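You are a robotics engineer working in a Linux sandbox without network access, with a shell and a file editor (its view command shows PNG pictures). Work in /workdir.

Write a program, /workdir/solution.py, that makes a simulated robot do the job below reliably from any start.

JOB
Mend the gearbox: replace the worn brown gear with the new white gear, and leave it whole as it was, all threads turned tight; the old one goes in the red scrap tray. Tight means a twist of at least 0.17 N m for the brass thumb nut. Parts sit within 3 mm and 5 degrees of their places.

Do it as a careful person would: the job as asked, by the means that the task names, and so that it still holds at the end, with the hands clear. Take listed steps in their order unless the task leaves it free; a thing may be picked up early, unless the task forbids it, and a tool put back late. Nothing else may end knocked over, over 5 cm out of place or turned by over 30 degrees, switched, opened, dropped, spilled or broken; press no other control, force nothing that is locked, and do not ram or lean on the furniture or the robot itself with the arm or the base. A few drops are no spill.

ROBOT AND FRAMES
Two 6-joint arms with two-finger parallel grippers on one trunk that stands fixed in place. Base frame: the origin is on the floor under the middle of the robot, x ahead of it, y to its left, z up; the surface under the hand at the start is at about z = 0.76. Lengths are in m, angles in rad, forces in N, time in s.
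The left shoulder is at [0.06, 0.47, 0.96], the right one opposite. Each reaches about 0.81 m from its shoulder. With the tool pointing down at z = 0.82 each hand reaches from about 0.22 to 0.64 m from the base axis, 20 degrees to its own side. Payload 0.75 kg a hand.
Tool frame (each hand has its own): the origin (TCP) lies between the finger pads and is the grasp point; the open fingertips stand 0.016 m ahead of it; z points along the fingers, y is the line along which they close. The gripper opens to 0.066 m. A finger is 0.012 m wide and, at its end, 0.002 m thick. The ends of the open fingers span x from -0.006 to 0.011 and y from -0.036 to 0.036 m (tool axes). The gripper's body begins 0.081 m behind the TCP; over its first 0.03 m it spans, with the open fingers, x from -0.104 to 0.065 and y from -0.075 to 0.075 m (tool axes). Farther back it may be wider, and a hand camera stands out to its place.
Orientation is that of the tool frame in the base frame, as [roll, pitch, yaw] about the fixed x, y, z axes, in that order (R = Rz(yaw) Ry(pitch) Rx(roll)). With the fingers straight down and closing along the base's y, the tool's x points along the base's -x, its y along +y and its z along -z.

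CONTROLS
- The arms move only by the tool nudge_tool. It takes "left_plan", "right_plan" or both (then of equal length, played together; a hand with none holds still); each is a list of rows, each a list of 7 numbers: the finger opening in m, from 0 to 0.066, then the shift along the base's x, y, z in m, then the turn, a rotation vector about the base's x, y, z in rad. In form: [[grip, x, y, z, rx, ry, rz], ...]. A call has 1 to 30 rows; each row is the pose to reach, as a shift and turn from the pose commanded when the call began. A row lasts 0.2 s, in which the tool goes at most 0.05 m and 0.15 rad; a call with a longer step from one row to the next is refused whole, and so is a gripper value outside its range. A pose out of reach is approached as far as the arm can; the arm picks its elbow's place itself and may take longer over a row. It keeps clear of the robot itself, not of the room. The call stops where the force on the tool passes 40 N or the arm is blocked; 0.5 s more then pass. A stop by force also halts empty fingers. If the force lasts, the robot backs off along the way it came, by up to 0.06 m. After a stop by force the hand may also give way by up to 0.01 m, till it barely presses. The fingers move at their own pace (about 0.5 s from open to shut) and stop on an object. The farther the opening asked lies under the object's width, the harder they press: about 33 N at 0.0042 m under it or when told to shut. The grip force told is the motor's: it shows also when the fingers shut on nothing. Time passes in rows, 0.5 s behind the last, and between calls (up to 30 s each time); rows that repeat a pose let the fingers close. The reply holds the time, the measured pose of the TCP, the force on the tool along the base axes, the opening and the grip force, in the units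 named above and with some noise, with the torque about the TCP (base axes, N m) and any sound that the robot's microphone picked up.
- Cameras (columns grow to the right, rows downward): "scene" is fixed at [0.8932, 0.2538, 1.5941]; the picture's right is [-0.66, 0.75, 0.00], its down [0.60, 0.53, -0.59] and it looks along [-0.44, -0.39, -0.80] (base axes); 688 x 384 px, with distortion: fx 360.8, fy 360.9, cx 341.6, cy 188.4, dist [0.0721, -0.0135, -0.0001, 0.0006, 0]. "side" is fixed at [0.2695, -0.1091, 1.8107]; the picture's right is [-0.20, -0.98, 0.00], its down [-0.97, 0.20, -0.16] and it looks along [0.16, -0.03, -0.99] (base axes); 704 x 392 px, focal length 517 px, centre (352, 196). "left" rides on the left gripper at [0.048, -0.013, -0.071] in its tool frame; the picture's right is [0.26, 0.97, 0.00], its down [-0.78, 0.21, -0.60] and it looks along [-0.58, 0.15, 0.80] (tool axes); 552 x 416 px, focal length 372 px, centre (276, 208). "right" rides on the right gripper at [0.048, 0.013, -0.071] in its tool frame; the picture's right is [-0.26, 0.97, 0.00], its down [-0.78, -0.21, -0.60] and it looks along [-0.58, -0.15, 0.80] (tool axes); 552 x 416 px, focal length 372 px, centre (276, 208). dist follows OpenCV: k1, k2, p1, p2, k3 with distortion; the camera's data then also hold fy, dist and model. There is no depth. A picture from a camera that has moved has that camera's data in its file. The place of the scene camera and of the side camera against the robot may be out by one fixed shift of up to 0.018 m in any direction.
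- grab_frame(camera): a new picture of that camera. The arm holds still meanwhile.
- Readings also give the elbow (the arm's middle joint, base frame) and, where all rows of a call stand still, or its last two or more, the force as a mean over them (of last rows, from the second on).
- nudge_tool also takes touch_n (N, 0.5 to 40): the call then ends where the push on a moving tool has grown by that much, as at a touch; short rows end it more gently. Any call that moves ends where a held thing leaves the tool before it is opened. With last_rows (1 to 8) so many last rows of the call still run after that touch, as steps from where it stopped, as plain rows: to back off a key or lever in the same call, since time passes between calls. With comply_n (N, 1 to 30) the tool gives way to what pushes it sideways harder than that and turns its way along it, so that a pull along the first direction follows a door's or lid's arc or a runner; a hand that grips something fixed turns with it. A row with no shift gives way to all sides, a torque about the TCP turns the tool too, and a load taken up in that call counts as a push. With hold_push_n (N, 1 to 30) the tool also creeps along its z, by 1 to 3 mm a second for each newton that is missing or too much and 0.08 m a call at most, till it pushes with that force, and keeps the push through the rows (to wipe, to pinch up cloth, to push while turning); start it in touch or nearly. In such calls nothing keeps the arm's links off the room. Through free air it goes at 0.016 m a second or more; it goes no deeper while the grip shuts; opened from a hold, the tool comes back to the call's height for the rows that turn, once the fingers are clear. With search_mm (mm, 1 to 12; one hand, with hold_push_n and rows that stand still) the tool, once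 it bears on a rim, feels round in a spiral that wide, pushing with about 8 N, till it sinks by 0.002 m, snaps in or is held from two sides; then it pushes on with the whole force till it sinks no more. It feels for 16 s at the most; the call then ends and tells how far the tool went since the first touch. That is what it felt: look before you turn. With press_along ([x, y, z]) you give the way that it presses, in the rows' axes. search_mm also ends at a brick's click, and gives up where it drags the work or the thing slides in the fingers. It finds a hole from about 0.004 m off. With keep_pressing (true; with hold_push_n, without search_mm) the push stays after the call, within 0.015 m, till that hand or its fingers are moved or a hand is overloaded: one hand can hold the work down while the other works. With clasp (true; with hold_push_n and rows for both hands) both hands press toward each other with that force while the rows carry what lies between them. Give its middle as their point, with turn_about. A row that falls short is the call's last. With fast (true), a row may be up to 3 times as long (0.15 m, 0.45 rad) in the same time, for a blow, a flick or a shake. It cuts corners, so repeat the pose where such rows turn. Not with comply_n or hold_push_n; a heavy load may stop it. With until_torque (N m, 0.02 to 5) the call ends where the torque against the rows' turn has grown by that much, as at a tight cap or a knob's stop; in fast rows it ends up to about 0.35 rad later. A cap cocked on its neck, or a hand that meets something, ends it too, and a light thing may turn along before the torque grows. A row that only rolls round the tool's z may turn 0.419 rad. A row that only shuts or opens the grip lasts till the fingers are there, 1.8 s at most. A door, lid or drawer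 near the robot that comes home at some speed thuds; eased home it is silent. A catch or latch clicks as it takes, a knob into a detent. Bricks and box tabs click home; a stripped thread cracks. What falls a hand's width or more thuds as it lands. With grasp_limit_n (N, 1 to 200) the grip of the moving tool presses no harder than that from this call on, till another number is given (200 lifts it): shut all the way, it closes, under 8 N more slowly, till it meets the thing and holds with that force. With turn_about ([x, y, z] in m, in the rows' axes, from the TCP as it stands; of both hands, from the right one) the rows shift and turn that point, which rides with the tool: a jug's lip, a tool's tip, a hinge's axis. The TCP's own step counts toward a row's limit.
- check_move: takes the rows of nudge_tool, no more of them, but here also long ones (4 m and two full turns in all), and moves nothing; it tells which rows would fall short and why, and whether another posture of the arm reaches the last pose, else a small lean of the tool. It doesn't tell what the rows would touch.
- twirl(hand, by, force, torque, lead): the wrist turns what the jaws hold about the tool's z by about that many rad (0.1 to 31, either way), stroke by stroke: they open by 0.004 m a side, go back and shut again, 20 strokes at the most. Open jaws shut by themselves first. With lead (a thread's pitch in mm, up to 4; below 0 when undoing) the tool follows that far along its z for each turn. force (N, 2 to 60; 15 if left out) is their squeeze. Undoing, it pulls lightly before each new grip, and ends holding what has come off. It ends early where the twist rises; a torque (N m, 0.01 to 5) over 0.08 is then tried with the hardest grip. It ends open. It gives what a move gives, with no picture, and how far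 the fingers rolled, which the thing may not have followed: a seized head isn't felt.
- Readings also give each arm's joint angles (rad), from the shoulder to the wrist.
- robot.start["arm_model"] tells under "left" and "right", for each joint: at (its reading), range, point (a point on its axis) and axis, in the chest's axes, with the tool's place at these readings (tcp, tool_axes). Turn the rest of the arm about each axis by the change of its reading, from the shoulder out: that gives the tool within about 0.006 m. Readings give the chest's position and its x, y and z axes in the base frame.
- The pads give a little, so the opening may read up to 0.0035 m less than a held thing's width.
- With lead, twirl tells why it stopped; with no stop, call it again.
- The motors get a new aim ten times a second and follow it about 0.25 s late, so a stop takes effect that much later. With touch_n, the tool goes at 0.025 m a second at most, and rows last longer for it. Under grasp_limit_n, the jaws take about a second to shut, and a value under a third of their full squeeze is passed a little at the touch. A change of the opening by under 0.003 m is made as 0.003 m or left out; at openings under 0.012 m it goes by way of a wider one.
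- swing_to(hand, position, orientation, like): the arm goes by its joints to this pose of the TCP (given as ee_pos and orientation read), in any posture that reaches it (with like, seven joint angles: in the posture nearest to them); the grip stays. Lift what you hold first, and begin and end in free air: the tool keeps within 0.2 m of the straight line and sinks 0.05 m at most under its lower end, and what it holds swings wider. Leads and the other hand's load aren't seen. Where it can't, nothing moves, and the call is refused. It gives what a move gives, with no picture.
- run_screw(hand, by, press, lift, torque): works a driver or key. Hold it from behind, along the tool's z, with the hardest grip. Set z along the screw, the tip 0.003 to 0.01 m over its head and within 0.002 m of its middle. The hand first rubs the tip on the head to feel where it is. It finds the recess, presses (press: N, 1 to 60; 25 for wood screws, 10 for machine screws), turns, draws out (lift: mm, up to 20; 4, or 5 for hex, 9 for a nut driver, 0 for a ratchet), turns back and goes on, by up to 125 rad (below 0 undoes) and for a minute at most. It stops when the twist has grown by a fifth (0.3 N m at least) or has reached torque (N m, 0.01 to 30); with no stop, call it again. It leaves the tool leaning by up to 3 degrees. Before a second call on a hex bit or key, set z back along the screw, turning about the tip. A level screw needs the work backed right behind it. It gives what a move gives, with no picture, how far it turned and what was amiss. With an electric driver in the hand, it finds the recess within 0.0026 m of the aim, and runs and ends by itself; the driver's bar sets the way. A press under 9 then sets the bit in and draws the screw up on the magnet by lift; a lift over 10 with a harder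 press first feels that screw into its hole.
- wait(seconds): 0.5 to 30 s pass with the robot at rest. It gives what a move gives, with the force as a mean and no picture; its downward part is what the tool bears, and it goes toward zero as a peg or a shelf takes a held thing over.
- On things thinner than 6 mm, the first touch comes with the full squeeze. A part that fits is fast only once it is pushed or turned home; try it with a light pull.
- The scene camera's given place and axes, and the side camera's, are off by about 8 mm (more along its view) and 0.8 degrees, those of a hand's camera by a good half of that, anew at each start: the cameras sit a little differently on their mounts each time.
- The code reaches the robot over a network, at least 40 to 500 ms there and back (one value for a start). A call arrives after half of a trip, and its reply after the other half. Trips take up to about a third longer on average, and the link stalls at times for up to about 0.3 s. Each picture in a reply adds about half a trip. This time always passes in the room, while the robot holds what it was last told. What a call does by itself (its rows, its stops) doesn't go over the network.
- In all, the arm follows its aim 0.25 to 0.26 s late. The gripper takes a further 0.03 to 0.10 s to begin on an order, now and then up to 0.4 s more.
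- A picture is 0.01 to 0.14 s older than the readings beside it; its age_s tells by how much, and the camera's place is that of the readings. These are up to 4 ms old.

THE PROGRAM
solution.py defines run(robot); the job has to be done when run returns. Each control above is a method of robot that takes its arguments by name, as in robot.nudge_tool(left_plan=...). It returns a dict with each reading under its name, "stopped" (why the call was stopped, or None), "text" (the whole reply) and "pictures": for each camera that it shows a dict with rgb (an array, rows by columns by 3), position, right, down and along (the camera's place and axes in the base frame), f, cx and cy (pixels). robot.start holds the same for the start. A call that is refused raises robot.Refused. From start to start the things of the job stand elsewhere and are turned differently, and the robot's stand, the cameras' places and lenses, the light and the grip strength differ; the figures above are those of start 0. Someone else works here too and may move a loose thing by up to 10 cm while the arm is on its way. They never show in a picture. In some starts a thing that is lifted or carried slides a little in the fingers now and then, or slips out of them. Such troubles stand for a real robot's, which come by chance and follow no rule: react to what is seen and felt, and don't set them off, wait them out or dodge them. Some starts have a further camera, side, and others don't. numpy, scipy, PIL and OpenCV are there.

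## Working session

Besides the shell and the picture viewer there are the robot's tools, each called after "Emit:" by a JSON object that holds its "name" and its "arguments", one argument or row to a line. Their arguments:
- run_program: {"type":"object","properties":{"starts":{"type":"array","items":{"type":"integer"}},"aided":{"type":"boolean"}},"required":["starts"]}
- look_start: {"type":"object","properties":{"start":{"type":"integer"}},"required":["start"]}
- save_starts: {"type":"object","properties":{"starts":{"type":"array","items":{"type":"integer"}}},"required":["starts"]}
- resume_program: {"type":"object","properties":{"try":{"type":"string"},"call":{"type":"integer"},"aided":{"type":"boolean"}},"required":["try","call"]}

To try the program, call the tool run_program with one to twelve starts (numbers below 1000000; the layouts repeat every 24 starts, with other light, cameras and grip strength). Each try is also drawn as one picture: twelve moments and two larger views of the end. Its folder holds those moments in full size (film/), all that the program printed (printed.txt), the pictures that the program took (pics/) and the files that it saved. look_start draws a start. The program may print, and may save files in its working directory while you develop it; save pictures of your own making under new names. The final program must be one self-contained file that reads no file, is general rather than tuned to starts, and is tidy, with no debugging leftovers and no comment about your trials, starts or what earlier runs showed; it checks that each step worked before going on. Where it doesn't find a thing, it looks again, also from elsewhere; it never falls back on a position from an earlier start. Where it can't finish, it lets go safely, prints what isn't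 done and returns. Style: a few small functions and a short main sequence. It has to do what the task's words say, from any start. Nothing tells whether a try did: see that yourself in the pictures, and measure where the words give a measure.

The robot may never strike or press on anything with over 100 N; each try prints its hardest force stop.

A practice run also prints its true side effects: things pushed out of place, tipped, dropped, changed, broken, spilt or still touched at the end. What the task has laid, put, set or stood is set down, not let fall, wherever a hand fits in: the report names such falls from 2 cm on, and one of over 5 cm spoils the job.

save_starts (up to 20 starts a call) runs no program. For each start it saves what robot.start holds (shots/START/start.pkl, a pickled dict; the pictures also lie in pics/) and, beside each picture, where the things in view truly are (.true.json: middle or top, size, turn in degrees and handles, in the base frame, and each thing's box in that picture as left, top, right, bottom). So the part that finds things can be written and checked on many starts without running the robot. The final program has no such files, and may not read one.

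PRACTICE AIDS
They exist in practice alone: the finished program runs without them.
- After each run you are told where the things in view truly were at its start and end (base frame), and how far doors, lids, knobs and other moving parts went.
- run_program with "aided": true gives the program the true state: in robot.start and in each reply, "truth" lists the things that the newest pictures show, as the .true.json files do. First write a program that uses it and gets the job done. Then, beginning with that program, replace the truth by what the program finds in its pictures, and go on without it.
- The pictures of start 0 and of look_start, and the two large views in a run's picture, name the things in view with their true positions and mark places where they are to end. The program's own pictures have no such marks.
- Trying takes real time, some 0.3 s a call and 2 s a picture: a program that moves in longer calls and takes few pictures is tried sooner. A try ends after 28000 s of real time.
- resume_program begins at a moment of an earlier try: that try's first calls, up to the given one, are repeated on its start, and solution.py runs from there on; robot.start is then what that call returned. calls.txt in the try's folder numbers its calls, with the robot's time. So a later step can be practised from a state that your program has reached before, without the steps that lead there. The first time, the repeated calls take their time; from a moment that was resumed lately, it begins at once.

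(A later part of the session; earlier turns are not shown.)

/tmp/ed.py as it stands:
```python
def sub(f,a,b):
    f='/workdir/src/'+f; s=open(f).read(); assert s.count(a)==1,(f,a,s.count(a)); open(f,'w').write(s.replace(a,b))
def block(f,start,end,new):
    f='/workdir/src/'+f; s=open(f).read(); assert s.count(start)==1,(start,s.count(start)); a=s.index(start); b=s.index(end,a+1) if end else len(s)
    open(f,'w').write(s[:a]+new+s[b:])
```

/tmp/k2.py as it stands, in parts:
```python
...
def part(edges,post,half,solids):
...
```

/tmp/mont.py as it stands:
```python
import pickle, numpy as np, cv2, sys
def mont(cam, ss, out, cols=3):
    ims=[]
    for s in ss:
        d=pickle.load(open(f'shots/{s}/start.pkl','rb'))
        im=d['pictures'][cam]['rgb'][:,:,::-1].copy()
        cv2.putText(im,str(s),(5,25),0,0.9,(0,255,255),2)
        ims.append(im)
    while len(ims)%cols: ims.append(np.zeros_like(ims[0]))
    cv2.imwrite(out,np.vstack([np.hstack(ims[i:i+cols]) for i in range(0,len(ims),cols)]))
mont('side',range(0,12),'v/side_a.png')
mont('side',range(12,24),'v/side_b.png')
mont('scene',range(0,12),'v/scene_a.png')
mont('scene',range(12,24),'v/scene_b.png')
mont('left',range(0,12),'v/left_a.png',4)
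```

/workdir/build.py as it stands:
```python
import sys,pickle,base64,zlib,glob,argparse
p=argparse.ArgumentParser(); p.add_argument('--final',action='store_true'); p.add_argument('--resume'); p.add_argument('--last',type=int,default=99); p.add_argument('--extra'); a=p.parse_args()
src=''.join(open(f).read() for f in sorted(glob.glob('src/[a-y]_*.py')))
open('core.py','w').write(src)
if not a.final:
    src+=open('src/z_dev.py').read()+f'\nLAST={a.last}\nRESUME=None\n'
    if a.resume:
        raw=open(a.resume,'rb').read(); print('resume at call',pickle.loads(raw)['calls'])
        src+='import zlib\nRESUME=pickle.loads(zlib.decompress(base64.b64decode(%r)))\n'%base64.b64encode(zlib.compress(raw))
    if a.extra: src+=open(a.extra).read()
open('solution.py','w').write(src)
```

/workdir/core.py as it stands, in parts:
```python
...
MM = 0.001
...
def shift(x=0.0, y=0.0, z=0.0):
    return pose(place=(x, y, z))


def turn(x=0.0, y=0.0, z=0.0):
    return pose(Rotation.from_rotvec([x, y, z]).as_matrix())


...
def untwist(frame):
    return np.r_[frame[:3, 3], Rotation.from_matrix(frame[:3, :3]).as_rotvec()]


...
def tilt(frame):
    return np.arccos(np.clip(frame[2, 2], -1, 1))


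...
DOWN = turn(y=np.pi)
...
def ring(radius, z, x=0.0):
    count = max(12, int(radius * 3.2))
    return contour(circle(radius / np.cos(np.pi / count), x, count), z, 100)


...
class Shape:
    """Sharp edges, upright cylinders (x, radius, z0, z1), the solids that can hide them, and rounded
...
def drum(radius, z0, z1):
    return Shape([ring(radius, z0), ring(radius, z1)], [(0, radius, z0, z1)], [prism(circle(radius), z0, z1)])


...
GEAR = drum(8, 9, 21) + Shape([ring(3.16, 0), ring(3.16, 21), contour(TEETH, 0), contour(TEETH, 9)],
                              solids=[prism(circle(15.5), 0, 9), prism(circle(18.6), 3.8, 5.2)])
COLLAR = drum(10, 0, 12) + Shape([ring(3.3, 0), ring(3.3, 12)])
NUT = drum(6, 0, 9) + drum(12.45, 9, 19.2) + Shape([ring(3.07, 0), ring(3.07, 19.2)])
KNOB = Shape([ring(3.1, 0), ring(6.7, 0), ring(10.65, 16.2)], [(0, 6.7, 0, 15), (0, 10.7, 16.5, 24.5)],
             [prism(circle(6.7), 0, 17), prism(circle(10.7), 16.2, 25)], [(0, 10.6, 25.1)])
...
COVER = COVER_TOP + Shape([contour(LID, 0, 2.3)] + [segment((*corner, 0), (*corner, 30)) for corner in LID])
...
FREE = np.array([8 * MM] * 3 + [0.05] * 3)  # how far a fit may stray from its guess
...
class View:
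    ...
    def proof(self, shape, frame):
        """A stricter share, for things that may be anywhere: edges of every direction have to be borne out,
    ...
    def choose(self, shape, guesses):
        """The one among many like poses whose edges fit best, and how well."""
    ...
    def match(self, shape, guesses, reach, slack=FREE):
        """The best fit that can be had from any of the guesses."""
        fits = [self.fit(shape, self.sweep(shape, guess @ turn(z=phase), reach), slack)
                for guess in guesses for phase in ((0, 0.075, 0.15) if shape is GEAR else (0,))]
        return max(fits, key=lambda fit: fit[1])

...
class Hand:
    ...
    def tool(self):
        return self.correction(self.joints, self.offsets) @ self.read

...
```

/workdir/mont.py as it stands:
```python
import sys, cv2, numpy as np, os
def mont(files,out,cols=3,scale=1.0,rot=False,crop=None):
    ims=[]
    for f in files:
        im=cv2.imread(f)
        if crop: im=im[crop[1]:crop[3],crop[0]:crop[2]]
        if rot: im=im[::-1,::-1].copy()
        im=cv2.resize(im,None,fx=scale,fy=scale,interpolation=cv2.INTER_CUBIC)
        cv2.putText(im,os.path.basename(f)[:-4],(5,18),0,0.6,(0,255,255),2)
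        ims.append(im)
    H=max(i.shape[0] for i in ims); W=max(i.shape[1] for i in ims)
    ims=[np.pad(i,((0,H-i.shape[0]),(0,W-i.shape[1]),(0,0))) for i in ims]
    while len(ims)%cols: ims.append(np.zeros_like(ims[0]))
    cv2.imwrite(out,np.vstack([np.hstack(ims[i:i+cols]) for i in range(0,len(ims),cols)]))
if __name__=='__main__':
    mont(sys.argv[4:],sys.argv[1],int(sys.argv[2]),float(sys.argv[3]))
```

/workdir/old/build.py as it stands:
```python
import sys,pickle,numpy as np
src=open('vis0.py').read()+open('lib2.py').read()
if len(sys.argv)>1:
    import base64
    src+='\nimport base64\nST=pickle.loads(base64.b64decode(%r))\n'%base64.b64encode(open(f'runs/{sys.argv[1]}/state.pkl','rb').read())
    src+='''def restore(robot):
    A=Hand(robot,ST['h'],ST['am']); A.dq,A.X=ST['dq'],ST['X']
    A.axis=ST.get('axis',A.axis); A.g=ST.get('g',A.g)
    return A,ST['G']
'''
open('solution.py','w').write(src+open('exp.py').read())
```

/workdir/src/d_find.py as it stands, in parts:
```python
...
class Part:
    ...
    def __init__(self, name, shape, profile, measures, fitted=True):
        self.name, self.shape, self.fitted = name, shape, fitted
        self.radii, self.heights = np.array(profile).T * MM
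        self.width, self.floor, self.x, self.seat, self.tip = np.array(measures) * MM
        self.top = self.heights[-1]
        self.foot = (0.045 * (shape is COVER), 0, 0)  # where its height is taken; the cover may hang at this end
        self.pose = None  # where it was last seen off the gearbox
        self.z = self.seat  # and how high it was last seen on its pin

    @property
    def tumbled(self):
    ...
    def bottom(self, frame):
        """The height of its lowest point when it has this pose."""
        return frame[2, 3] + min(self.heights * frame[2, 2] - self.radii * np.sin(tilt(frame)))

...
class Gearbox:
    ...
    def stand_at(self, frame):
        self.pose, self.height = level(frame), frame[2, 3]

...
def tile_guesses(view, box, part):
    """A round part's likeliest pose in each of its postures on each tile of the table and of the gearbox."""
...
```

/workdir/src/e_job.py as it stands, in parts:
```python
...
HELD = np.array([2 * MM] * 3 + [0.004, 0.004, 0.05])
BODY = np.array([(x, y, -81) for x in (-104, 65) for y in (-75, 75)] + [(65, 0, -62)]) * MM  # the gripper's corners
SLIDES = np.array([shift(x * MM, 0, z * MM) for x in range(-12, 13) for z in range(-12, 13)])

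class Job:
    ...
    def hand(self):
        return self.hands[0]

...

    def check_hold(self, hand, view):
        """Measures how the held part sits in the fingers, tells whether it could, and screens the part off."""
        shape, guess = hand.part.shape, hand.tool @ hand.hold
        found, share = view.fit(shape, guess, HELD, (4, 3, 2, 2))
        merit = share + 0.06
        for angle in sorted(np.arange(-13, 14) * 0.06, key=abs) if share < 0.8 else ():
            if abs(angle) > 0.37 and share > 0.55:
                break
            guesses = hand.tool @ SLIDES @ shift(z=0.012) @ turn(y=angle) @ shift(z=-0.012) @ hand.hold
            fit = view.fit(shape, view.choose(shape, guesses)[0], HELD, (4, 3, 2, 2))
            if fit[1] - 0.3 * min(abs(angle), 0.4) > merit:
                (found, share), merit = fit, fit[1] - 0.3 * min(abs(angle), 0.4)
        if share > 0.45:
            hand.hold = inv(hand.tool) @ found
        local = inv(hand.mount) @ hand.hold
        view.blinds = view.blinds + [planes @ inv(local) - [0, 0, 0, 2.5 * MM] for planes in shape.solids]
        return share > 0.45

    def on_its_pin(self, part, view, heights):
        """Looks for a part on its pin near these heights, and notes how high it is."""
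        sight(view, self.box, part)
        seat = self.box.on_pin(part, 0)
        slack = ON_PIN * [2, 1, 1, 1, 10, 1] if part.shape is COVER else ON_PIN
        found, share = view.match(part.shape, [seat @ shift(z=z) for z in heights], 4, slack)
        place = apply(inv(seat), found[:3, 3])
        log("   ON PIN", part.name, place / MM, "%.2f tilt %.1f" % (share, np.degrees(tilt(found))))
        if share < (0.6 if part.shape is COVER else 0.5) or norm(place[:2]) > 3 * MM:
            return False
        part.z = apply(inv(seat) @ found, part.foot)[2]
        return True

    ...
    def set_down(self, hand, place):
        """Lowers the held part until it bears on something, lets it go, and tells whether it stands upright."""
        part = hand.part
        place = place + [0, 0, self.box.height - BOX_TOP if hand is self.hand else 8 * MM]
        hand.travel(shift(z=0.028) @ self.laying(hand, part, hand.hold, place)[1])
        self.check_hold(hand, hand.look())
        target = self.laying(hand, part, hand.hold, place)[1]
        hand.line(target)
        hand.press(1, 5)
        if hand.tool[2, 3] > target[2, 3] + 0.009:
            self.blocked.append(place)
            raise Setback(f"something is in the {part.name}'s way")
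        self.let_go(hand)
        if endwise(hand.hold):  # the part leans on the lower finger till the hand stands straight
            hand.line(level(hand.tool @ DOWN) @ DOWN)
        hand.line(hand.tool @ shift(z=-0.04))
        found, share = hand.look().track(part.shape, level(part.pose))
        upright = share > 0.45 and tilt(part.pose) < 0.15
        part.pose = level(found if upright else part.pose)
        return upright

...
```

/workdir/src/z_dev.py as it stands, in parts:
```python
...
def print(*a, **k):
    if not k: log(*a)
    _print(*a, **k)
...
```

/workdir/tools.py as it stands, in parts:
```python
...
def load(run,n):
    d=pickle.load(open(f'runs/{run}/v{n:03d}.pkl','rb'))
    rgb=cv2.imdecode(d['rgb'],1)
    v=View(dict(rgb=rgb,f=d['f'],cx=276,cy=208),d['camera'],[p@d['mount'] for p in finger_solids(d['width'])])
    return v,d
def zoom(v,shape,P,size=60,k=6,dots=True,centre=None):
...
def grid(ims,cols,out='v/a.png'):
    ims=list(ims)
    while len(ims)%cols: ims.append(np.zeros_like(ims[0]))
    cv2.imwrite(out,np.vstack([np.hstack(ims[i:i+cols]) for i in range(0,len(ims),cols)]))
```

View /workdir/v/a.png

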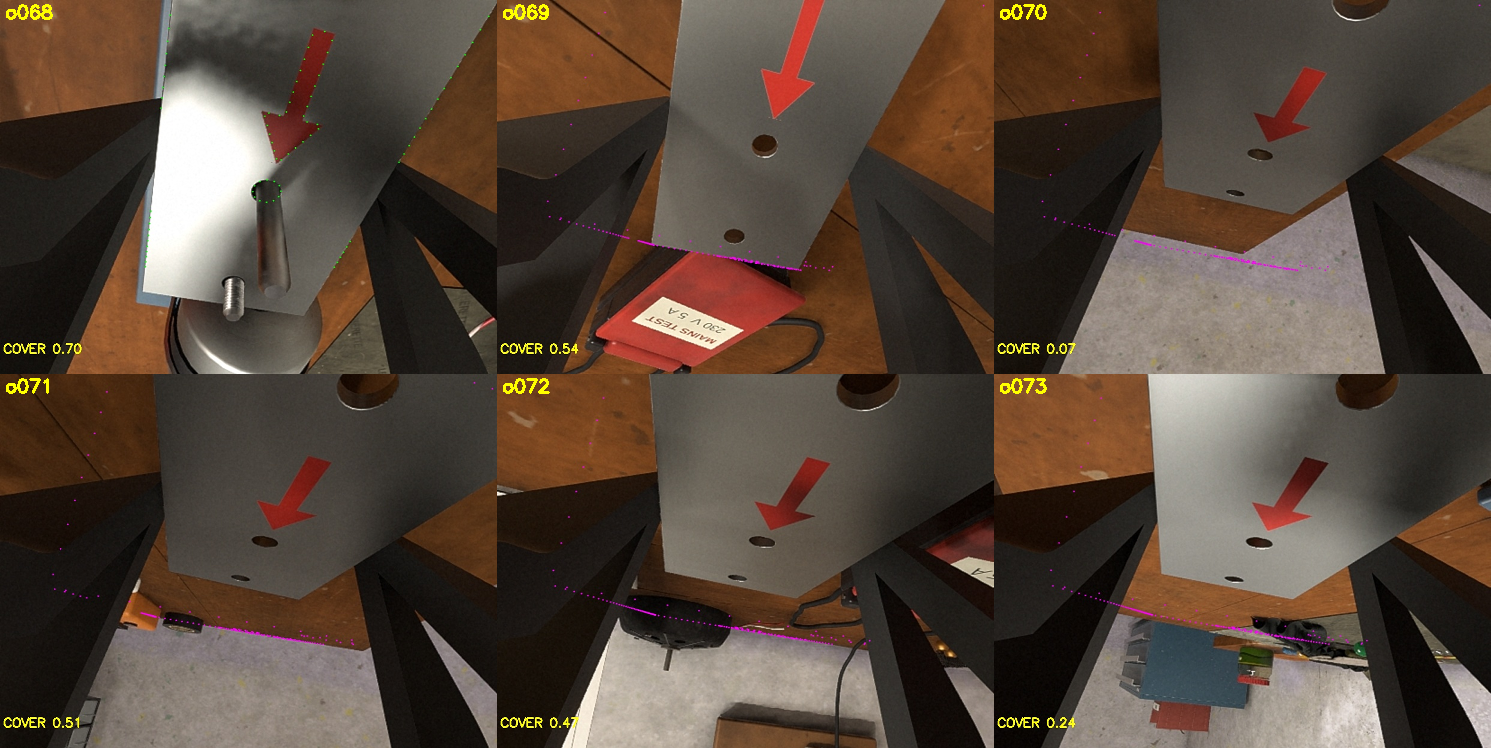

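```bash
cd /workdir; cat > /tmp/h.py <<'E'
import sys,glob,re,time; sys.path.insert(0,'/workdir')
from tools import *
import warnings; warnings.simplefilter('ignore')
cv2.setNumThreads(1)
SH={'knob':KNOB,'thumb nut':NUT,'cover':COVER,'collar':COLLAR,'worn gear':GEAR,'new gear':GEAR}
def old(view,shape,tool,hold):
    found, share = view.fit(shape, tool@hold, HELD, (4, 3, 2, 2))
    merit = share + 0.06
    for angle in sorted(np.arange(-13, 14) * 0.06, key=abs) if share < 0.8 else ():
        if abs(angle) > 0.37 and share > 0.55: break
        guesses = tool @ SLIDES @ shift(z=0.012) @ turn(y=angle) @ shift(z=-0.012) @ hold
        fit = view.fit(shape, view.choose(shape, guesses)[0], HELD, (4, 3, 2, 2))
        if fit[1] - 0.3 * min(abs(angle), 0.4) > merit:
            (found, share), merit = fit, fit[1] - 0.3 * min(abs(angle), 0.4)
    return found,share
S2=np.array([shift(x * MM, 0, z * MM) for x in range(-12, 13) for z in range(-12, 21)])
def new(view,shape,tool,hold):
    def fit(g):
        f,s=view.fit(shape,g,HELD,(4,3,2,2)); return f,min(s,view.proof(shape,f)+0.3)
    found, share = fit(tool@hold)
    merit = share + 0.06
    for angle in sorted(np.arange(-13, 14) * 0.06, key=abs) if share < 0.8 else ():
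        if abs(angle) > 0.37 and share > 0.55: break
        guesses = tool @ S2 @ shift(z=0.012) @ turn(y=angle) @ shift(z=-0.012) @ hold
        f = fit(view.choose(shape, guesses)[0])
        if f[1] - 0.3 * min(abs(angle), 0.4) > merit:
            (found, share), merit = f, f[1] - 0.3 * min(abs(angle), 0.4)
    return found,share
if __name__=='__main__':
  st={}
  for r in sorted(glob.glob('runs/031_*')+glob.glob('runs/028_*'))[int(sys.argv[1])::2]:
    r=r[5:]
    for f in sorted(glob.glob(f'runs/{r}/v*.pkl')):
        n=int(f[-7:-4]); d=pickle.load(open(f,'rb'))
        if not d['part']: continue
        v,d=load(r,n); sh=SH[d['part']]
        a,sa=old(v,sh,d['tool'],d['hold']); b,sb=new(v,sh,d['tool'],d['hold'])
        st.setdefault(d['part'],[]).append((sa,v.proof(sh,a)))
        dd=untwist(inv(a)@b)
        if norm(dd[:3])>1.5*MM or norm(dd[3:5])>0.03 or (sa>.45)!=(sb>.45): print(r,n,d['part'],'%.2f p%.2f > %.2f p%.2f'%(sa,v.proof(sh,a),sb,v.proof(sh,b)),'old',(inv(d['tool'])@a)[:3,3]*1000,np.degrees((inv(d['tool'])@a)[0,2]).round(),'new',(inv(d['tool'])@b)[:3,3]*1000,np.degrees((inv(d['tool'])@b)[0,2]).round(),flush=True)
  for k,x in st.items():
    x=np.array(x); print(k,len(x),np.percentile(x[:,0],[0,2,10,50]),np.percentile(x[:,1],[0,2,10,50]),np.percentile(x[:,0]-x[:,1],[50,90,98,100]))
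E
(python /tmp/h.py 0 > /tmp/a0 & python /tmp/h.py 1 > /tmp/a1; wait); cat /tmp/a0 /tmp/a1 | cut -c1-170 | head -90
```

```text
031_start44 154 thumb nut 0.43 p0.33 > 0.52 p0.33 old [ 7.04  0.19 25.61] -14.0 new [ 7.48 -0.07 26.91] -17.0
031_start50 151 thumb nut 0.74 p0.59 > 0.66 p0.51 old [-0.26  0.07 18.97] -6.0 new [-1.71 -0.02 20.01] -3.0
new gear 82 [0.69 0.71 0.75 0.81] [0.58 0.6  0.63 0.68] [0.12 0.15 0.17 0.19]
knob 90 [0.41 0.53 0.66 0.74] [0.2  0.32 0.46 0.52] [0.21 0.27 0.29 0.32]
thumb nut 164 [0.43 0.47 0.63 0.71] [0.33 0.37 0.43 0.52] [0.19 0.25 0.27 0.28]
cover 88 [0.62 0.67 0.74 0.85] [0.31 0.36 0.51 0.67] [0.18 0.27 0.35 0.35]
collar 89 [0.63 0.66 0.72 0.85] [0.39 0.42 0.48 0.57] [0.27 0.31 0.34 0.36]
worn gear 20 [0.29 0.31 0.38 0.49] [0.21 0.24 0.31 0.4 ] [0.11 0.12 0.14 0.14]
031_start47 88 cover 0.75 p0.08 > 0.38 p0.08 old [13.79 15.3  27.54] -0.0 new [13.79 15.3  27.54] -0.0
031_start47 89 cover 0.71 p0.09 > 0.39 p0.09 old [13.77 15.28 27.44] -0.0 new [13.77 15.28 27.44] -0.0
031_start47 105 worn gear 0.70 p0.55 > 0.41 p0.31 old [ 0.94 -0.01 30.23] -5.0 new [ 0.64 -0.52 33.55] -8.0
031_start55 69 cover 0.52 p0.00 > 0.91 p0.83 old [-0.97  0.36 14.44] -38.0 new [ 2.75  0.02 44.52] -0.0
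031_start55 70 cover 0.39 p0.08 > 0.21 p0.09 old [-10.78   0.38   3.37] -45.0 new [-10.91   1.24  26.95] -38.0
031_start55 71 cover 0.50 p0.06 > 0.36 p0.06 old [-1.36 -0.31 15.64] -38.0 new [-1.36 -0.31 15.64] -38.0
031_start55 72 cover 0.49 p0.07 > 0.37 p0.07 old [ 0.54  0.61 14.73] -38.0 new [ 0.54  0.61 14.73] -38.0
031_start55 73 cover 0.37 p0.01 > 0.44 p0.14 old [ 0.94  2.78 14.39] -38.0 new [-9.9   0.39 21.61] -38.0
031_start55 74 cover 0.29 p0.06 > 0.44 p0.28 old [ 0.68  1.88 14.33] -38.0 new [10.53  0.24 35.15] -36.0
031_start55 75 cover 0.46 p0.12 > 0.92 p0.82 old [ 0.91  1.22 14.98] -39.0 new [14.76  0.18 32.18] -30.0
new gear 85 [0.45 0.5  0.65 0.84] [0.36 0.39 0.51 0.72] [0.12 0.15 0.18 0.18]
knob 89 [0.57 0.6  0.65 0.72] [0.33 0.37 0.41 0.51] [0.22 0.25 0.33 0.38]
thumb nut 174 [0.53 0.59 0.63 0.72] [0.36 0.4  0.45 0.53] [0.19 0.24 0.26 0.29]
cover 97 [0.29 0.39 0.7  0.81] [0.   0.05 0.35 0.6 ] [0.21 0.34 0.53 0.67]
collar 91 [0.67 0.69 0.75 0.86] [0.39 0.48 0.52 0.61] [0.25 0.3  0.33 0.36]
worn gear 22 [0.35 0.35 0.37 0.65] [0.25 0.26 0.28 0.54] [0.11 0.15 0.17 0.18]
```

```bash
cd /workdir; python - <<'E'
import sys; sys.path.insert(0,'/tmp')
from ed import *
block('e_job.py','    def check_hold(','    def on_its_pin','''    def check_hold(self, hand, view):
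        """Measures how the held part sits in the fingers, tells whether it could, and screens the part off."""
        def fit(guess):
            frame, score = view.fit(shape, guess, HELD, (4, 3, 2, 2))
            return frame, min(score, view.proof(shape, frame) + 0.33)

        shape, slides = hand.part.shape, SLIDES[SLIDES[:, 2, 3] <= hand.part.top - hand.part.floor]
        found, share = fit(hand.tool @ hand.hold)
        merit = share + 0.06
        for angle in sorted(np.arange(-13, 14) * 0.06, key=abs) if share < 0.8 else ():
            if abs(angle) > 0.37 and share > 0.55:
                break
            guesses = hand.tool @ slides @ shift(z=0.012) @ turn(y=angle) @ shift(z=-0.012) @ hand.hold
            other = fit(view.choose(shape, guesses)[0])
            if other[1] - 0.3 * min(abs(angle), 0.4) > merit:
                (found, share), merit = other, other[1] - 0.3 * min(abs(angle), 0.4)
        if share > 0.45:
            hand.hold = inv(hand.tool) @ found
        local = inv(hand.mount) @ hand.hold
        view.blinds = view.blinds + [planes @ inv(local) - [0, 0, 0, 2.5 * MM] for planes in shape.solids]
        return share > 0.45

''')
sub('e_job.py','for x in range(-12, 13) for z in range(-12, 13)])','for x in range(-12, 13) for z in range(-12, 19)])')
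sub('e_job.py','''        if hand.tool[2, 3] > target[2, 3] + 0.009:
''','''        part.hindered = not part.hindered and hand.tool[2, 3] > target[2, 3] + 0.009
        if part.hindered:  # if it happens twice running, the part rather hangs lower than it seems
''')
sub('d_find.py','''        self.z = self.seat  # and how high it was last seen on its pin
''','''        self.z = self.seat  # and how high it was last seen on its pin
        self.hindered = False  # whether something was in its way when it was last to be set down
''')
E
grep -n "STEP 1[01]\|Setback\|DROP\|FOUND\|PLAN\|FAILED" runs/031_start44/log.txt | cut -c1-170
```

```text
2:[0 p0 t0] DROPS {11, 12, 5}
44:[39 p19 t70]    FOUND new gear [477.02 119.81 768.6 ] tilt 2 G [-185.39  -19.29  -74.26]
47:[39 p19 t70]    PLAN 0.33 left tilt 2 8.791071300451325 [38.93 43.42 74.88  3.2  53.39 -6.64]
306:[294 p75 t510] DROP cover step 5 lift 31
307:[295 p75 t512] Setback: the cover slipped out of the fingers
470:[429 p127 t739] STEP 10 put_on cover real 988 cpu 47
507:[459 p139 t787] STEP 11 put_on thumb nut real 1057 cpu 48
520:[472 p144 t807] DROP thumb nut step 11 lift 90
521:[473 p144 t808] Setback: the thumb nut slipped out of the fingers
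531:[485 p148 t828]    FOUND thumb nut [ 580.66 -383.12  749.96] tilt 0 G [300.1  151.56 -93.05]
550:[501 p154 t854] Setback: the thumb nut sits badly in the fingers
567:[519 p160 t887]    FOUND thumb nut [ 499.73 -387.63  749.69] tilt 0 G [315.69  71.13 -92.91]
574:[526 p162 t899] Setback: the fingers don't get around the thumb nut
583:[536 p166 t916]    FOUND thumb nut [ 499.56 -387.68  749.94] tilt 1 G [315.39  71.76 -93.46]
590:[543 p168 t929] Setback: the fingers don't get around the thumb nut
599:[553 p172 t946]    FOUND thumb nut [ 499.8  -387.78  749.85] tilt 0 G [315.65  70.75 -92.85]
618:[569 p178 t973] Setback: the thumb nut sits badly in the fingers
635:[587 p184 t1004]    FOUND thumb nut [319.1  -64.39 750.12] tilt 1 G [  19.03 -150.37  -92.8 ]
644:[596 p187 t1018] Setback: the fingers don't get around the thumb nut
655:[596 p187 t1018] FAILED in step 11 Unfinished("the fingers don't get around the thumb nut")
```

```bash
cd /workdir; sed -n '520,575p' runs/031_start44/log.txt | sed 's/  */ /g' | cut -c1-150; python mont.py v/a.png 3 0.6 runs/031_start44/o14[7-9].jpg runs/031_start44/o15[0-4].jpg runs/031_start44/o162.jpg
```

```text
[472 p144 t807] DROP thumb nut step 11 lift 90
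[473 p144 t808] Setback: the thumb nut slipped out of the fingers
[475 p144 t811] grip r W [ 515.6 -387. 872.8] z[12.5 3.4] F[ 1.9 0.9 -3.6] w56.1 ff 0.2
[476 p144 t812] grip r W [ 515.8 -387.1 873.3] z[12.5 3.3] F[ 5. 0.2 -3.7] w66.0 ff 0.1
[477 p144 t815] line miss [ 2. 1.4 -0.9] r W [ 509.1 -388. 911.4] z[12.8 3.4] F[ 1. 0.1 -6. ] w66.0
[479 p145 t818] track box 0.81 at [470.1 -65.9 843. ] tilt 0.1 yaw -97.6
[481 p146 t820] track box 0.93 at [470.7 -65.4 843. ] yaw -97.7 
[481 p146 t820] match NUT 0.07 at [476.9 -18.6 853.2] tilt 0.0 yaw -97.7
[481 p146 t820] ON PIN thumb nut [-1.22 -0.1 10.19] 0.07 tilt 0.0
[483 p147 t823] spot thumb nut 0.64 at [ 579.5 -382.8 751. ] tilt 1.0
[485 p148 t828] spot thumb nut 0.61 at [ 580.7 -383.1 750. ] tilt 0.4
[485 p148 t828] FOUND thumb nut [ 580.66 -383.12 749.96] tilt 0 G [300.1 151.56 -93.05]
[487 p149 t831] track NUT 0.71 at [ 580.6 -383. 749.9] tilt 0.4 yaw -0.0
[488 p149 t834] settle miss [0.9 1.7 3.1] r W [ 574.4 -383.2 797.6] z[12.3 3.5] F[-0.1 0.1 3. ] w46.1
[489 p150 t834] track NUT 0.68 at [ 580.6 -382.8 749.5] tilt 0.1 yaw -0.0
[490 p150 t837] settle miss [ 0.6 -0.5 -0.3] r W [ 574.1 -385.2 793.8] z[12.1 3. ] F[-2.9 -0.6 2.7] w46.1
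[491 p151 t837] track NUT 0.67 at [ 580.7 -382.9 749.1] tilt 0.1 yaw -0.0
[492 p151 t840] line miss [-2.3 -0.8 3.3] r W [ 575.8 -384.4 775.6] z[11.9 3.1] F[-12.1 -2. 6.4] w46.1
[493 p151 t841] line miss [3.7 1.2 4.7] r W [ 581.8 -382.4 777. ] z[12.7 3.6] F[-10. -0.9 3. ] w46.1
[494 p151 t843] line miss [3.6 1.1 3.5] r W [ 581.8 -382.5 775.7] z[13.3 3.3] F[6.5 1.1 1.4] w46.1
[495 p151 t844] grip r W [ 580.8 -379.7 775.4] z[13.1 3.6] F[4.5 1.6 2.9] w23.5 ff 33.0
[496 p152 t844] fit NUT 0.45 at [ 579.8 -379.8 749.1] tilt 0.1 yaw -0.0
[496 p152 t844] hold [ 7.12 0.23 25.29] tilt [-13.65 0.04]
[497 p152 t847] line miss [ 1.6 -0.1 0.3] r W [ 582.4 -379.9 795.7] z[12.9 3.4] F[ 0.1 -0.2 -6.4] w23.5
[499 p153 t850] fit NUT 0.47 at [482.1 -21.4 920.2] tilt 1.7 yaw 31.9
[499 p153 t850] hold [ 6.99 0.2 25.79] tilt [-13.64 0.06]
[499 p153 t850] track box 0.83 at [470.6 -65.6 843. ] yaw -97.7 
[500 p153 t854] settle miss [ 2.8 -4.5 -3.5] r G [-42.3 4. 50.7] z[-10.6 7.3] F[-11.8 -11. -0.8] w23.5
[501 p154 t854] fit NUT 0.45 at [479.4 -24.8 867.1] tilt 0.7 yaw 31.8
[501 p154 t854] hold [ 6.99 0.2 25.79] tilt [-13.64 0.06]
[501 p154 t854] Setback: the thumb nut sits badly in the fingers
[503 p154 t857] line miss [1.1 0.9 0.6] r G [-43.3 4.8 70.9] z[-10.7 7.5] F[-0.5 -1.7 -3.5] w23.5
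[504 p154 t860] line miss [ 1.4 2.1 -0.1] r G [-41.3 2.8 91.8] z[-10.6 7.4] F[ 0.7 1.9 -5.2] w23.5
[504 p154 t860] spot thumb nut [ 500. -389. 760.]
[506 p155 t864] fit NUT 0.45 at [ 499.9 -385.7 812.4] tilt 2.5 yaw -0.3
[506 p155 t864] hold [ 6.87 0.16 25.76] tilt [-13.84 0.1 ]
[507 p155 t868] line miss [-0.8 0.8 -0.8] r W [ 499.7 -388.3 782.8] z[13.3 3.6] F[-7.8 -1.7 3.5] w23.5
[508 p155 t870] send {'hold_push_n': 1, 'press_along': [0, 0, -1]} r W [ 500.2 -387.7 780.4] z[13.5 3.8] F[-6.6 -1.1 2.6] w23.5 M[-0.05 0.16 -0.04] q6
[509 p155 t871] grip r W [ 500.7 -387.5 780.4] z[13.5 4.1] F[-6.1 -0.2 2.9] w56.4 ff 0.1
[510 p155 t874] line miss [1.7 0.7 0.1] r W [ 493. -389.7 819.3] z[13.4 3.8] F[10.4 1.9 -4.5] w56.4
[511 p156 t874] track NUT 0.69 at [ 499.4 -387.5 750.1] tilt 0.9 yaw 0.3
[513 p157 t878] track box 0.85 at [470.3 -65.7 842.6] tilt 0.2 yaw -97.6
[515 p158 t879] track box 0.92 at [471. -65.3 842.6] yaw -97.6 
[515 p158 t879] match NUT 0.10 at [477.5 -18.9 852.2] tilt 0.0 yaw -97.6
[515 p158 t879] ON PIN thumb nut [-0.8 0.31 9.57] 0.10 tilt 0.0
[517 p159 t883] spot thumb nut 0.65 at [ 499.8 -387.5 750.4] tilt 0.9
[519 p160 t887] spot thumb nut 0.64 at [ 499.7 -387.6 749.7] tilt 0.5
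[519 p160 t887] FOUND thumb nut [ 499.73 -387.63 749.69] tilt 0 G [315.69 71.13 -92.91]
[521 p161 t891] track NUT 0.70 at [ 499.6 -387.7 750.1] tilt 0.5 yaw -0.0
[522 p161 t894] settle miss [-1.1 0. -2.7] r W [ 491.3 -389.6 792. ] z[12.5 3.4] F[1.5 1.6 2.7] w46.1
[523 p162 t894] track NUT 0.65 at [ 499.7 -387.5 749.6] tilt 0.1 yaw -0.0
[524 p162 t896] line miss [ 1.7 -0.8 3.1] r W [ 498.8 -389. 775.9] z[11.9 3. ] F[-12.1 -3.2 8.6] w45.9
[525 p162 t898] line miss [ 1.5 -1. 3.2] r W [ 498.6 -389.2 775.9] z[12.7 3.1] F[ 3.9 -0.5 5.2] w46.1
[526 p162 t899] line miss [4.5 1.5 5.3] r W [ 501.6 -386.7 778.1] z[13.1 3.8] F[-7.5 -0.4 1.5] w46.1
[526 p162 t899] Setback: the fingers don't get around the thumb nut
[527 p162 t900] grip r W [ 502.5 -387.8 778.1] z[13.2 3.5] F[-4. -1.6 2.5] w55.9 ff 0.1
```

View /workdir/v/a.png

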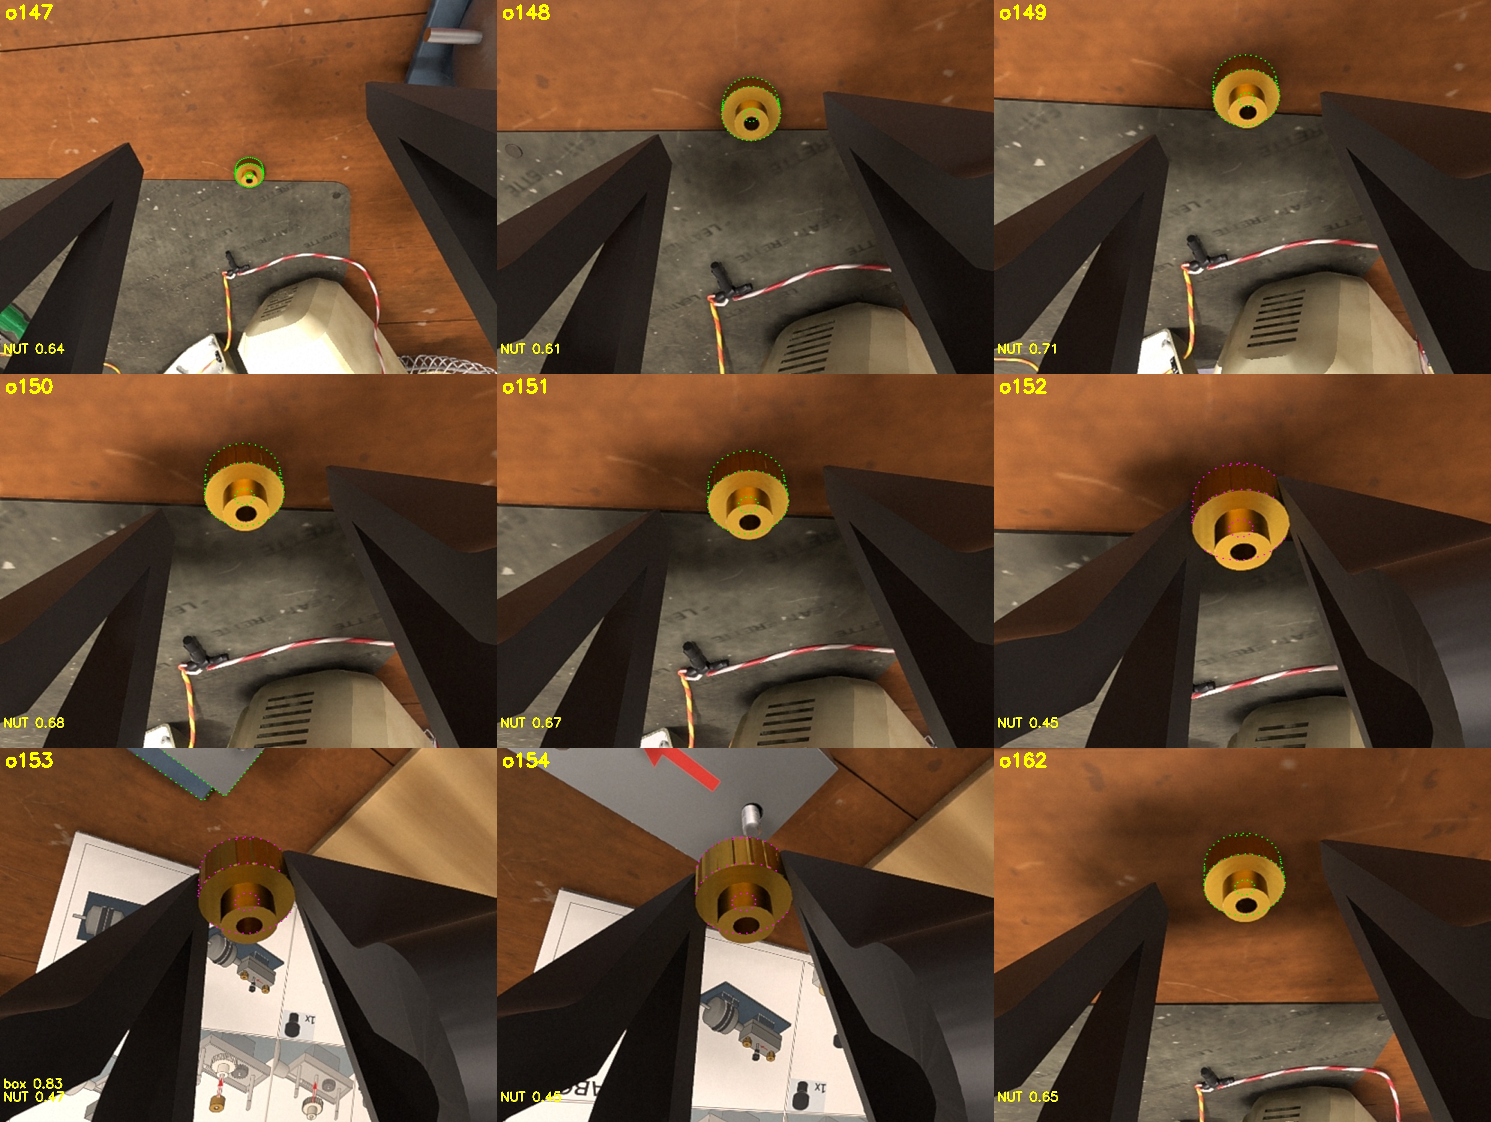

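```bash
cd /workdir; python build.py --final; cat /tmp/t4.py; cat > /tmp/n.py <<'E'
import sys; sys.path.insert(0,'/workdir')
from tools import *
import warnings; warnings.simplefilter('ignore')
for n in (147,148,159,160):
    v,d=load('031_start44',n); box=Gearbox(); box.stand_at(d['box'])
    for p,f in zip(box.parts,d['fitted']): p.fitted=f
    part=box.nuts[1]
    G=sorted(tile_guesses(v,box,part),key=lambda g:-g[1])[:60]
    out=[]
    for k,(g,sc) in enumerate(G):
        f,s=v.match(NUT,[g],3,FREE); out.append((v.proof(NUT,f),s,k,sc,np.degrees(tilt(g)),np.degrees(tilt(f)),*f[:3,3]*1000,part.bottom(f)*1000))
    for o in sorted(out,reverse=True)[:5]: print(n,np.round(o,2))
E
python /tmp/n.py
```

```text
import sys,time,glob,re; sys.path.insert(0,'/workdir')
from tools import *
# spot tests on the pictures that earlier runs used for spotting
names={'new gear':6,'thumb nut':1,'knob':0,'cover':3,'collar':4,'worn gear':5}
def test(run,n,k):
    v,d=load(run,n); box=Gearbox(); box.stand_at(d['box'])
    for p,f in zip(box.parts,d['fitted']): p.fitted=f
    p=box.parts[k]; p.fitted=False; t=time.time(); f,s=spot_part(v,box,p)
    return v,p,f,s,time.time()-t
if __name__=='__main__':
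  for run in sorted(glob.glob('runs/026_*'))[:12]:
    run=run[5:]
    for l in [l for l in open(f'runs/{run}/log.txt') if 'spot new gear 0' in l][:3]:
        n=int(re.search(r' p(\d+)',l).group(1)); v,p,f,s,t=test(run,n,6)
        print(run,n,re.sub(' +',' ',l.split('gear')[1].strip()),'-> %.2f'%s,None if f is None else (f[:3,3]/MM).round(),'tilt %.0f'%np.degrees(tilt(f)) if f is not None else '','%.1fs'%t)
147 [   0.64    0.78   12.      0.36    0.      1.03  579.48 -382.8   750.97  750.86]
147 [   0.56    0.66    0.      0.41  180.    179.22  579.   -382.5   779.27  759.9 ]
147 [   0.55    0.72    2.      0.37   21.77   28.55  578.14 -382.36  763.48  760.61]
147 [   0.48    0.66   13.      0.36   54.58   52.48  588.4  -383.04  759.79  755.03]
147 [   0.48    0.58   19.      0.35   54.58   57.06  578.11 -372.04  767.19  761.67]
148 [   0.61    0.75    3.      0.31    0.      0.35  580.66 -383.12  749.96  749.92]
148 [   0.54    0.62    0.      0.4   180.    179.4   580.8  -382.99  777.78  758.45]
148 [   0.44    0.68   35.      0.25   21.77   19.74  582.13 -383.06  756.92  754.89]
148 [   0.4     0.47   11.      0.29   54.58   54.1   590.26 -388.13  756.88  752.02]
148 [   0.38    0.47    5.      0.3    54.58   56.81  591.33 -382.79  758.35  752.9 ]
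159 [   0.65    0.83    2.      0.37    0.      0.88  499.81 -387.47  750.39  750.29]
159 [   0.58    0.66    0.      0.41  180.    178.36  499.52 -387.14  778.29  758.75]
159 [   0.58    0.66    1.      0.39  180.    178.28  499.57 -387.13  778.18  758.62]
159 [   0.52    0.67   16.      0.35   54.58   56.93  510.29 -387.59  759.08  753.6 ]
159 [   0.52    0.67   14.      0.35   54.58   56.93  510.29 -387.59  759.08  753.6 ]
160 [   0.64    0.76    7.      0.29    0.      0.47  499.73 -387.63  749.69  749.64]
160 [   0.58    0.64    2.      0.3   180.    179.13  499.75 -387.49  777.49  758.11]
160 [   0.58    0.63    0.      0.35  180.    179.18  499.74 -387.48  777.53  758.15]
160 [   0.36    0.61    1.      0.3    21.77   23.84  501.42 -383.74  757.43  755.  ]
160 [   0.36    0.48   15.      0.27   54.58   55.63  510.43 -386.9   757.49  752.34]
```

```bash
cd /workdir; cat > /tmp/n.py <<'E'
import sys; sys.path.insert(0,'/workdir')
from tools import *
import warnings; warnings.simplefilter('ignore')
ims=[]
for n,P in ((151,(580.7,-382.9,777.5)),(162,(499.7,-387.5,777.8)),(160,(499.7,-387.5,777.8))):
    v,d=load('031_start44',n)
    f,s=v.match(NUT,[shift(*np.array(P)*MM)@DOWN],4,FREE); print(n,s,v.proof(NUT,f),f[:3,3]*1000)
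    ims.append(zoom(v,NUT,f,size=60,k=5))
    for r in (5.5,6,6.5,7):
      row=[]
      for h in (8,9,10,11):
        S=drum(r,9-h,9)+drum(12.45,9,19.2)+Shape([ring(3.07,9-h),ring(3.07,19.2)])
        g,s=v.match(S,[f],4,FREE); row.append(v.proof(S,g))
      print(r,np.round(row,2))
grid(ims,3)
E
python /tmp/n.py
```

```text
151 0.5798319327731093 0.5056679040496571 [ 580.69 -383.01  777.54]
5.5 [0.5  0.43 0.44 0.44]
6 [0.51 0.49 0.45 0.44]
6.5 [0.56 0.47 0.43 0.43]
7 [0.73 0.53 0.49 0.49]
162 0.5546218487394958 0.46619712670430774 [ 499.8  -387.51  777.78]
5.5 [0.52 0.45 0.43 0.42]
6 [0.49 0.47 0.42 0.43]
6.5 [0.55 0.49 0.5  0.42]
7 [0.73 0.53 0.51 0.47]
160 0.64 0.5988445748315198 [ 499.76 -387.5   777.47]
5.5 [0.57 0.56 0.5  0.52]
6 [0.6  0.59 0.47 0.48]
6.5 [0.62 0.63 0.53 0.59]
7 [0.79 0.73 0.61 0.49]
```

View /workdir/v/a.png

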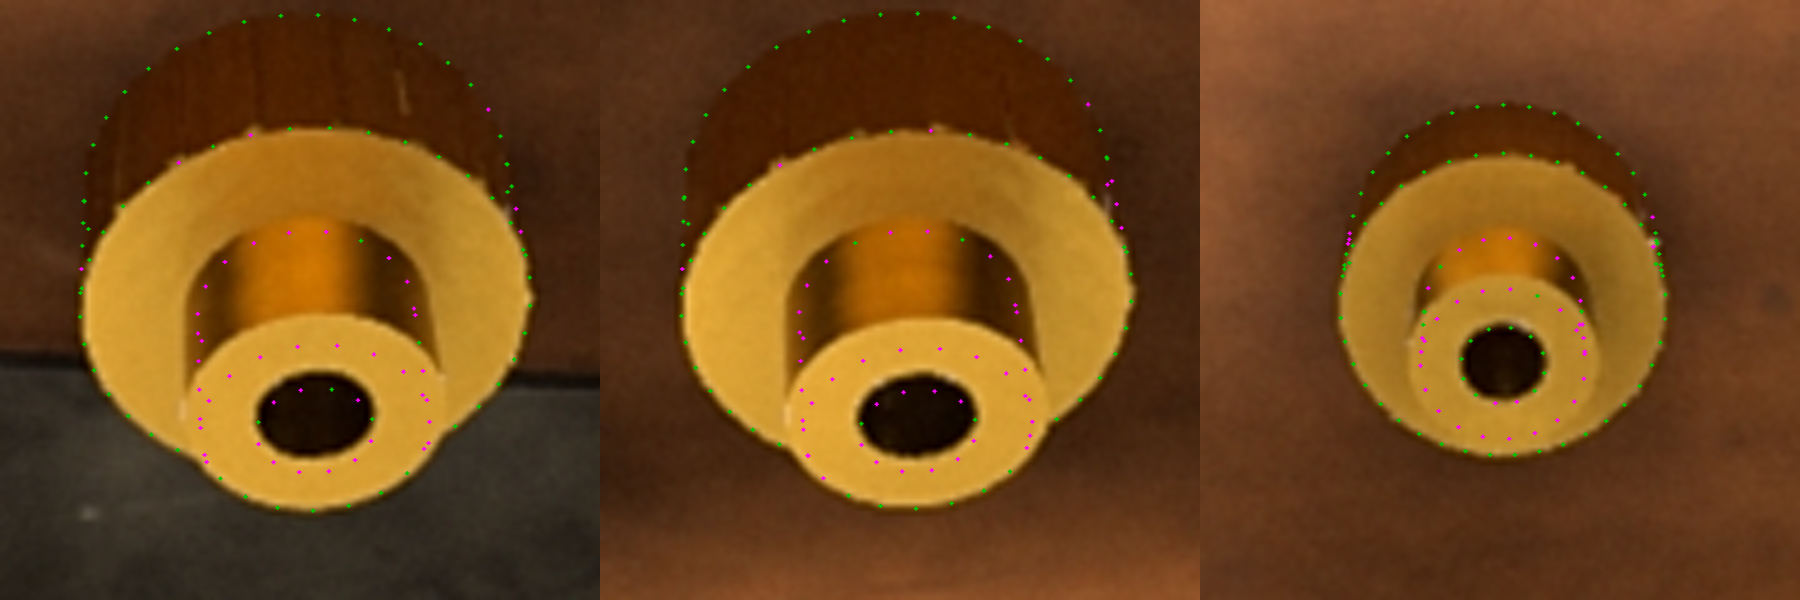

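```bash
cd /workdir; cat > /tmp/n.py <<'E'
import sys; sys.path.insert(0,'/workdir')
from tools import *
import warnings; warnings.simplefilter('ignore')
T=0
for n,P in ((151,(580.7,-382.9,777.5)),(162,(499.7,-387.5,777.8)),(160,(499.7,-387.5,777.8)),(149,(580.7,-382.9,777.5))):
    v,d=load('031_start44',n)
    f,s=v.match(NUT,[shift(*np.array(P)*MM)@DOWN],4,FREE)
    T=T+np.array([[v.proof(S,v.match(S,[f],4,FREE)[0]) for h in (7.4,7.7,8,8.3) for S in [drum(r,9-h,9)+drum(12.45,9,19.2)+Shape([ring(3.07,9-h),ring(3.07,19.2)])]] for r in (6.8,7,7.2)])/4
print(T)
E
python /tmp/n.py; grep -h "ON PIN thumb" runs/028_start2[47]/log.txt | awk '{print $(NF-3)}' | tr -d ']' | tr '\n' ' '
```

```text
[[0.69 0.74 0.76 0.74]
 [0.72 0.74 0.75 0.71]
 [0.65 0.65 0.63 0.58]]
0.65 0.57  2.14   4.73 6.08 0.39 0.33  2.56 3.35 4.08 4.95 6.02 6.42 5.98 5.28 3.91 3.34  3.14 3.54 2.92 2.47 0.96 1.59 1.31 0.66 0.86 1.25 0.46  0.66 0.65 0.46  0.34 6.67 6.58 6.79 5.84 4.87 4.33 3.59 2.76 1.59 1.43 1.27 0.84 0.64  0.98 0.96 0.68 0.32 0.58 0.76 0.75 0.27 -0.37 0.08 0.84 2.09 2.83 3.92 4.46 5.32 -0.34 0.78 0.71 1.54 2.59 3.13 2.36 2.73  3.26 3.93 5.09 5.87 5.94 6.42 5.94 5.52 6.83 7.16 6.13 5.16 5.38 4.42 3.35 2.49 1.69 1.75 1.88 1.04 0.89 0.75 0.59 0.82 0.61 0.62 0.33  0.88 -0.53 6.32 5.69 6.34 4.91 4.48  2.76 1.49 1.22 1.39 0.79 0.16 -0.43  -0.48 -0.38  -0.48 -0.84 -0.34 -0.31 
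```

```bash
cd /workdir; grep -n "STEP [123] \|Setback\|DROP\|FOUND\|PLAN\|FAILED\|STOP" runs/031_start46/log.txt | cut -c1-170
```

```text
2:[0 p0 t0] DROPS {2, 5, 13}
77:[41 p20 t86] STEP 1 stage new gear real 155 cpu 16
81:[47 p23 t107]    FOUND new gear [287.4  360.27 768.02] tilt 0 G [-289.16 -136.07  -74.6 ]
83:[47 p23 t107] STEP 2 take_off knob real 218 cpu 30
98:[62 p29 t139] DROP knob step 2 lift 18
99:[63 p29 t140] Setback: the knob slipped out of the fingers
121:[102 p45 t251]       STOP stopped in row 10 (left hand): the force on the tool passed its limit at 40 N (the readings are from after the stop); the commanded pose is 
122:[102 p45 t251] Setback: the left hand ran into something
171:[197 p89 t534] Setback: the knob can't be found
216:[287 p129 t808] Setback: the knob can't be found
261:[375 p169 t1074] Setback: the knob can't be found
308:[467 p211 t1346] Setback: the knob can't be found
319:[467 p211 t1346] FAILED in step 2 Unfinished("the knob can't be found")
```

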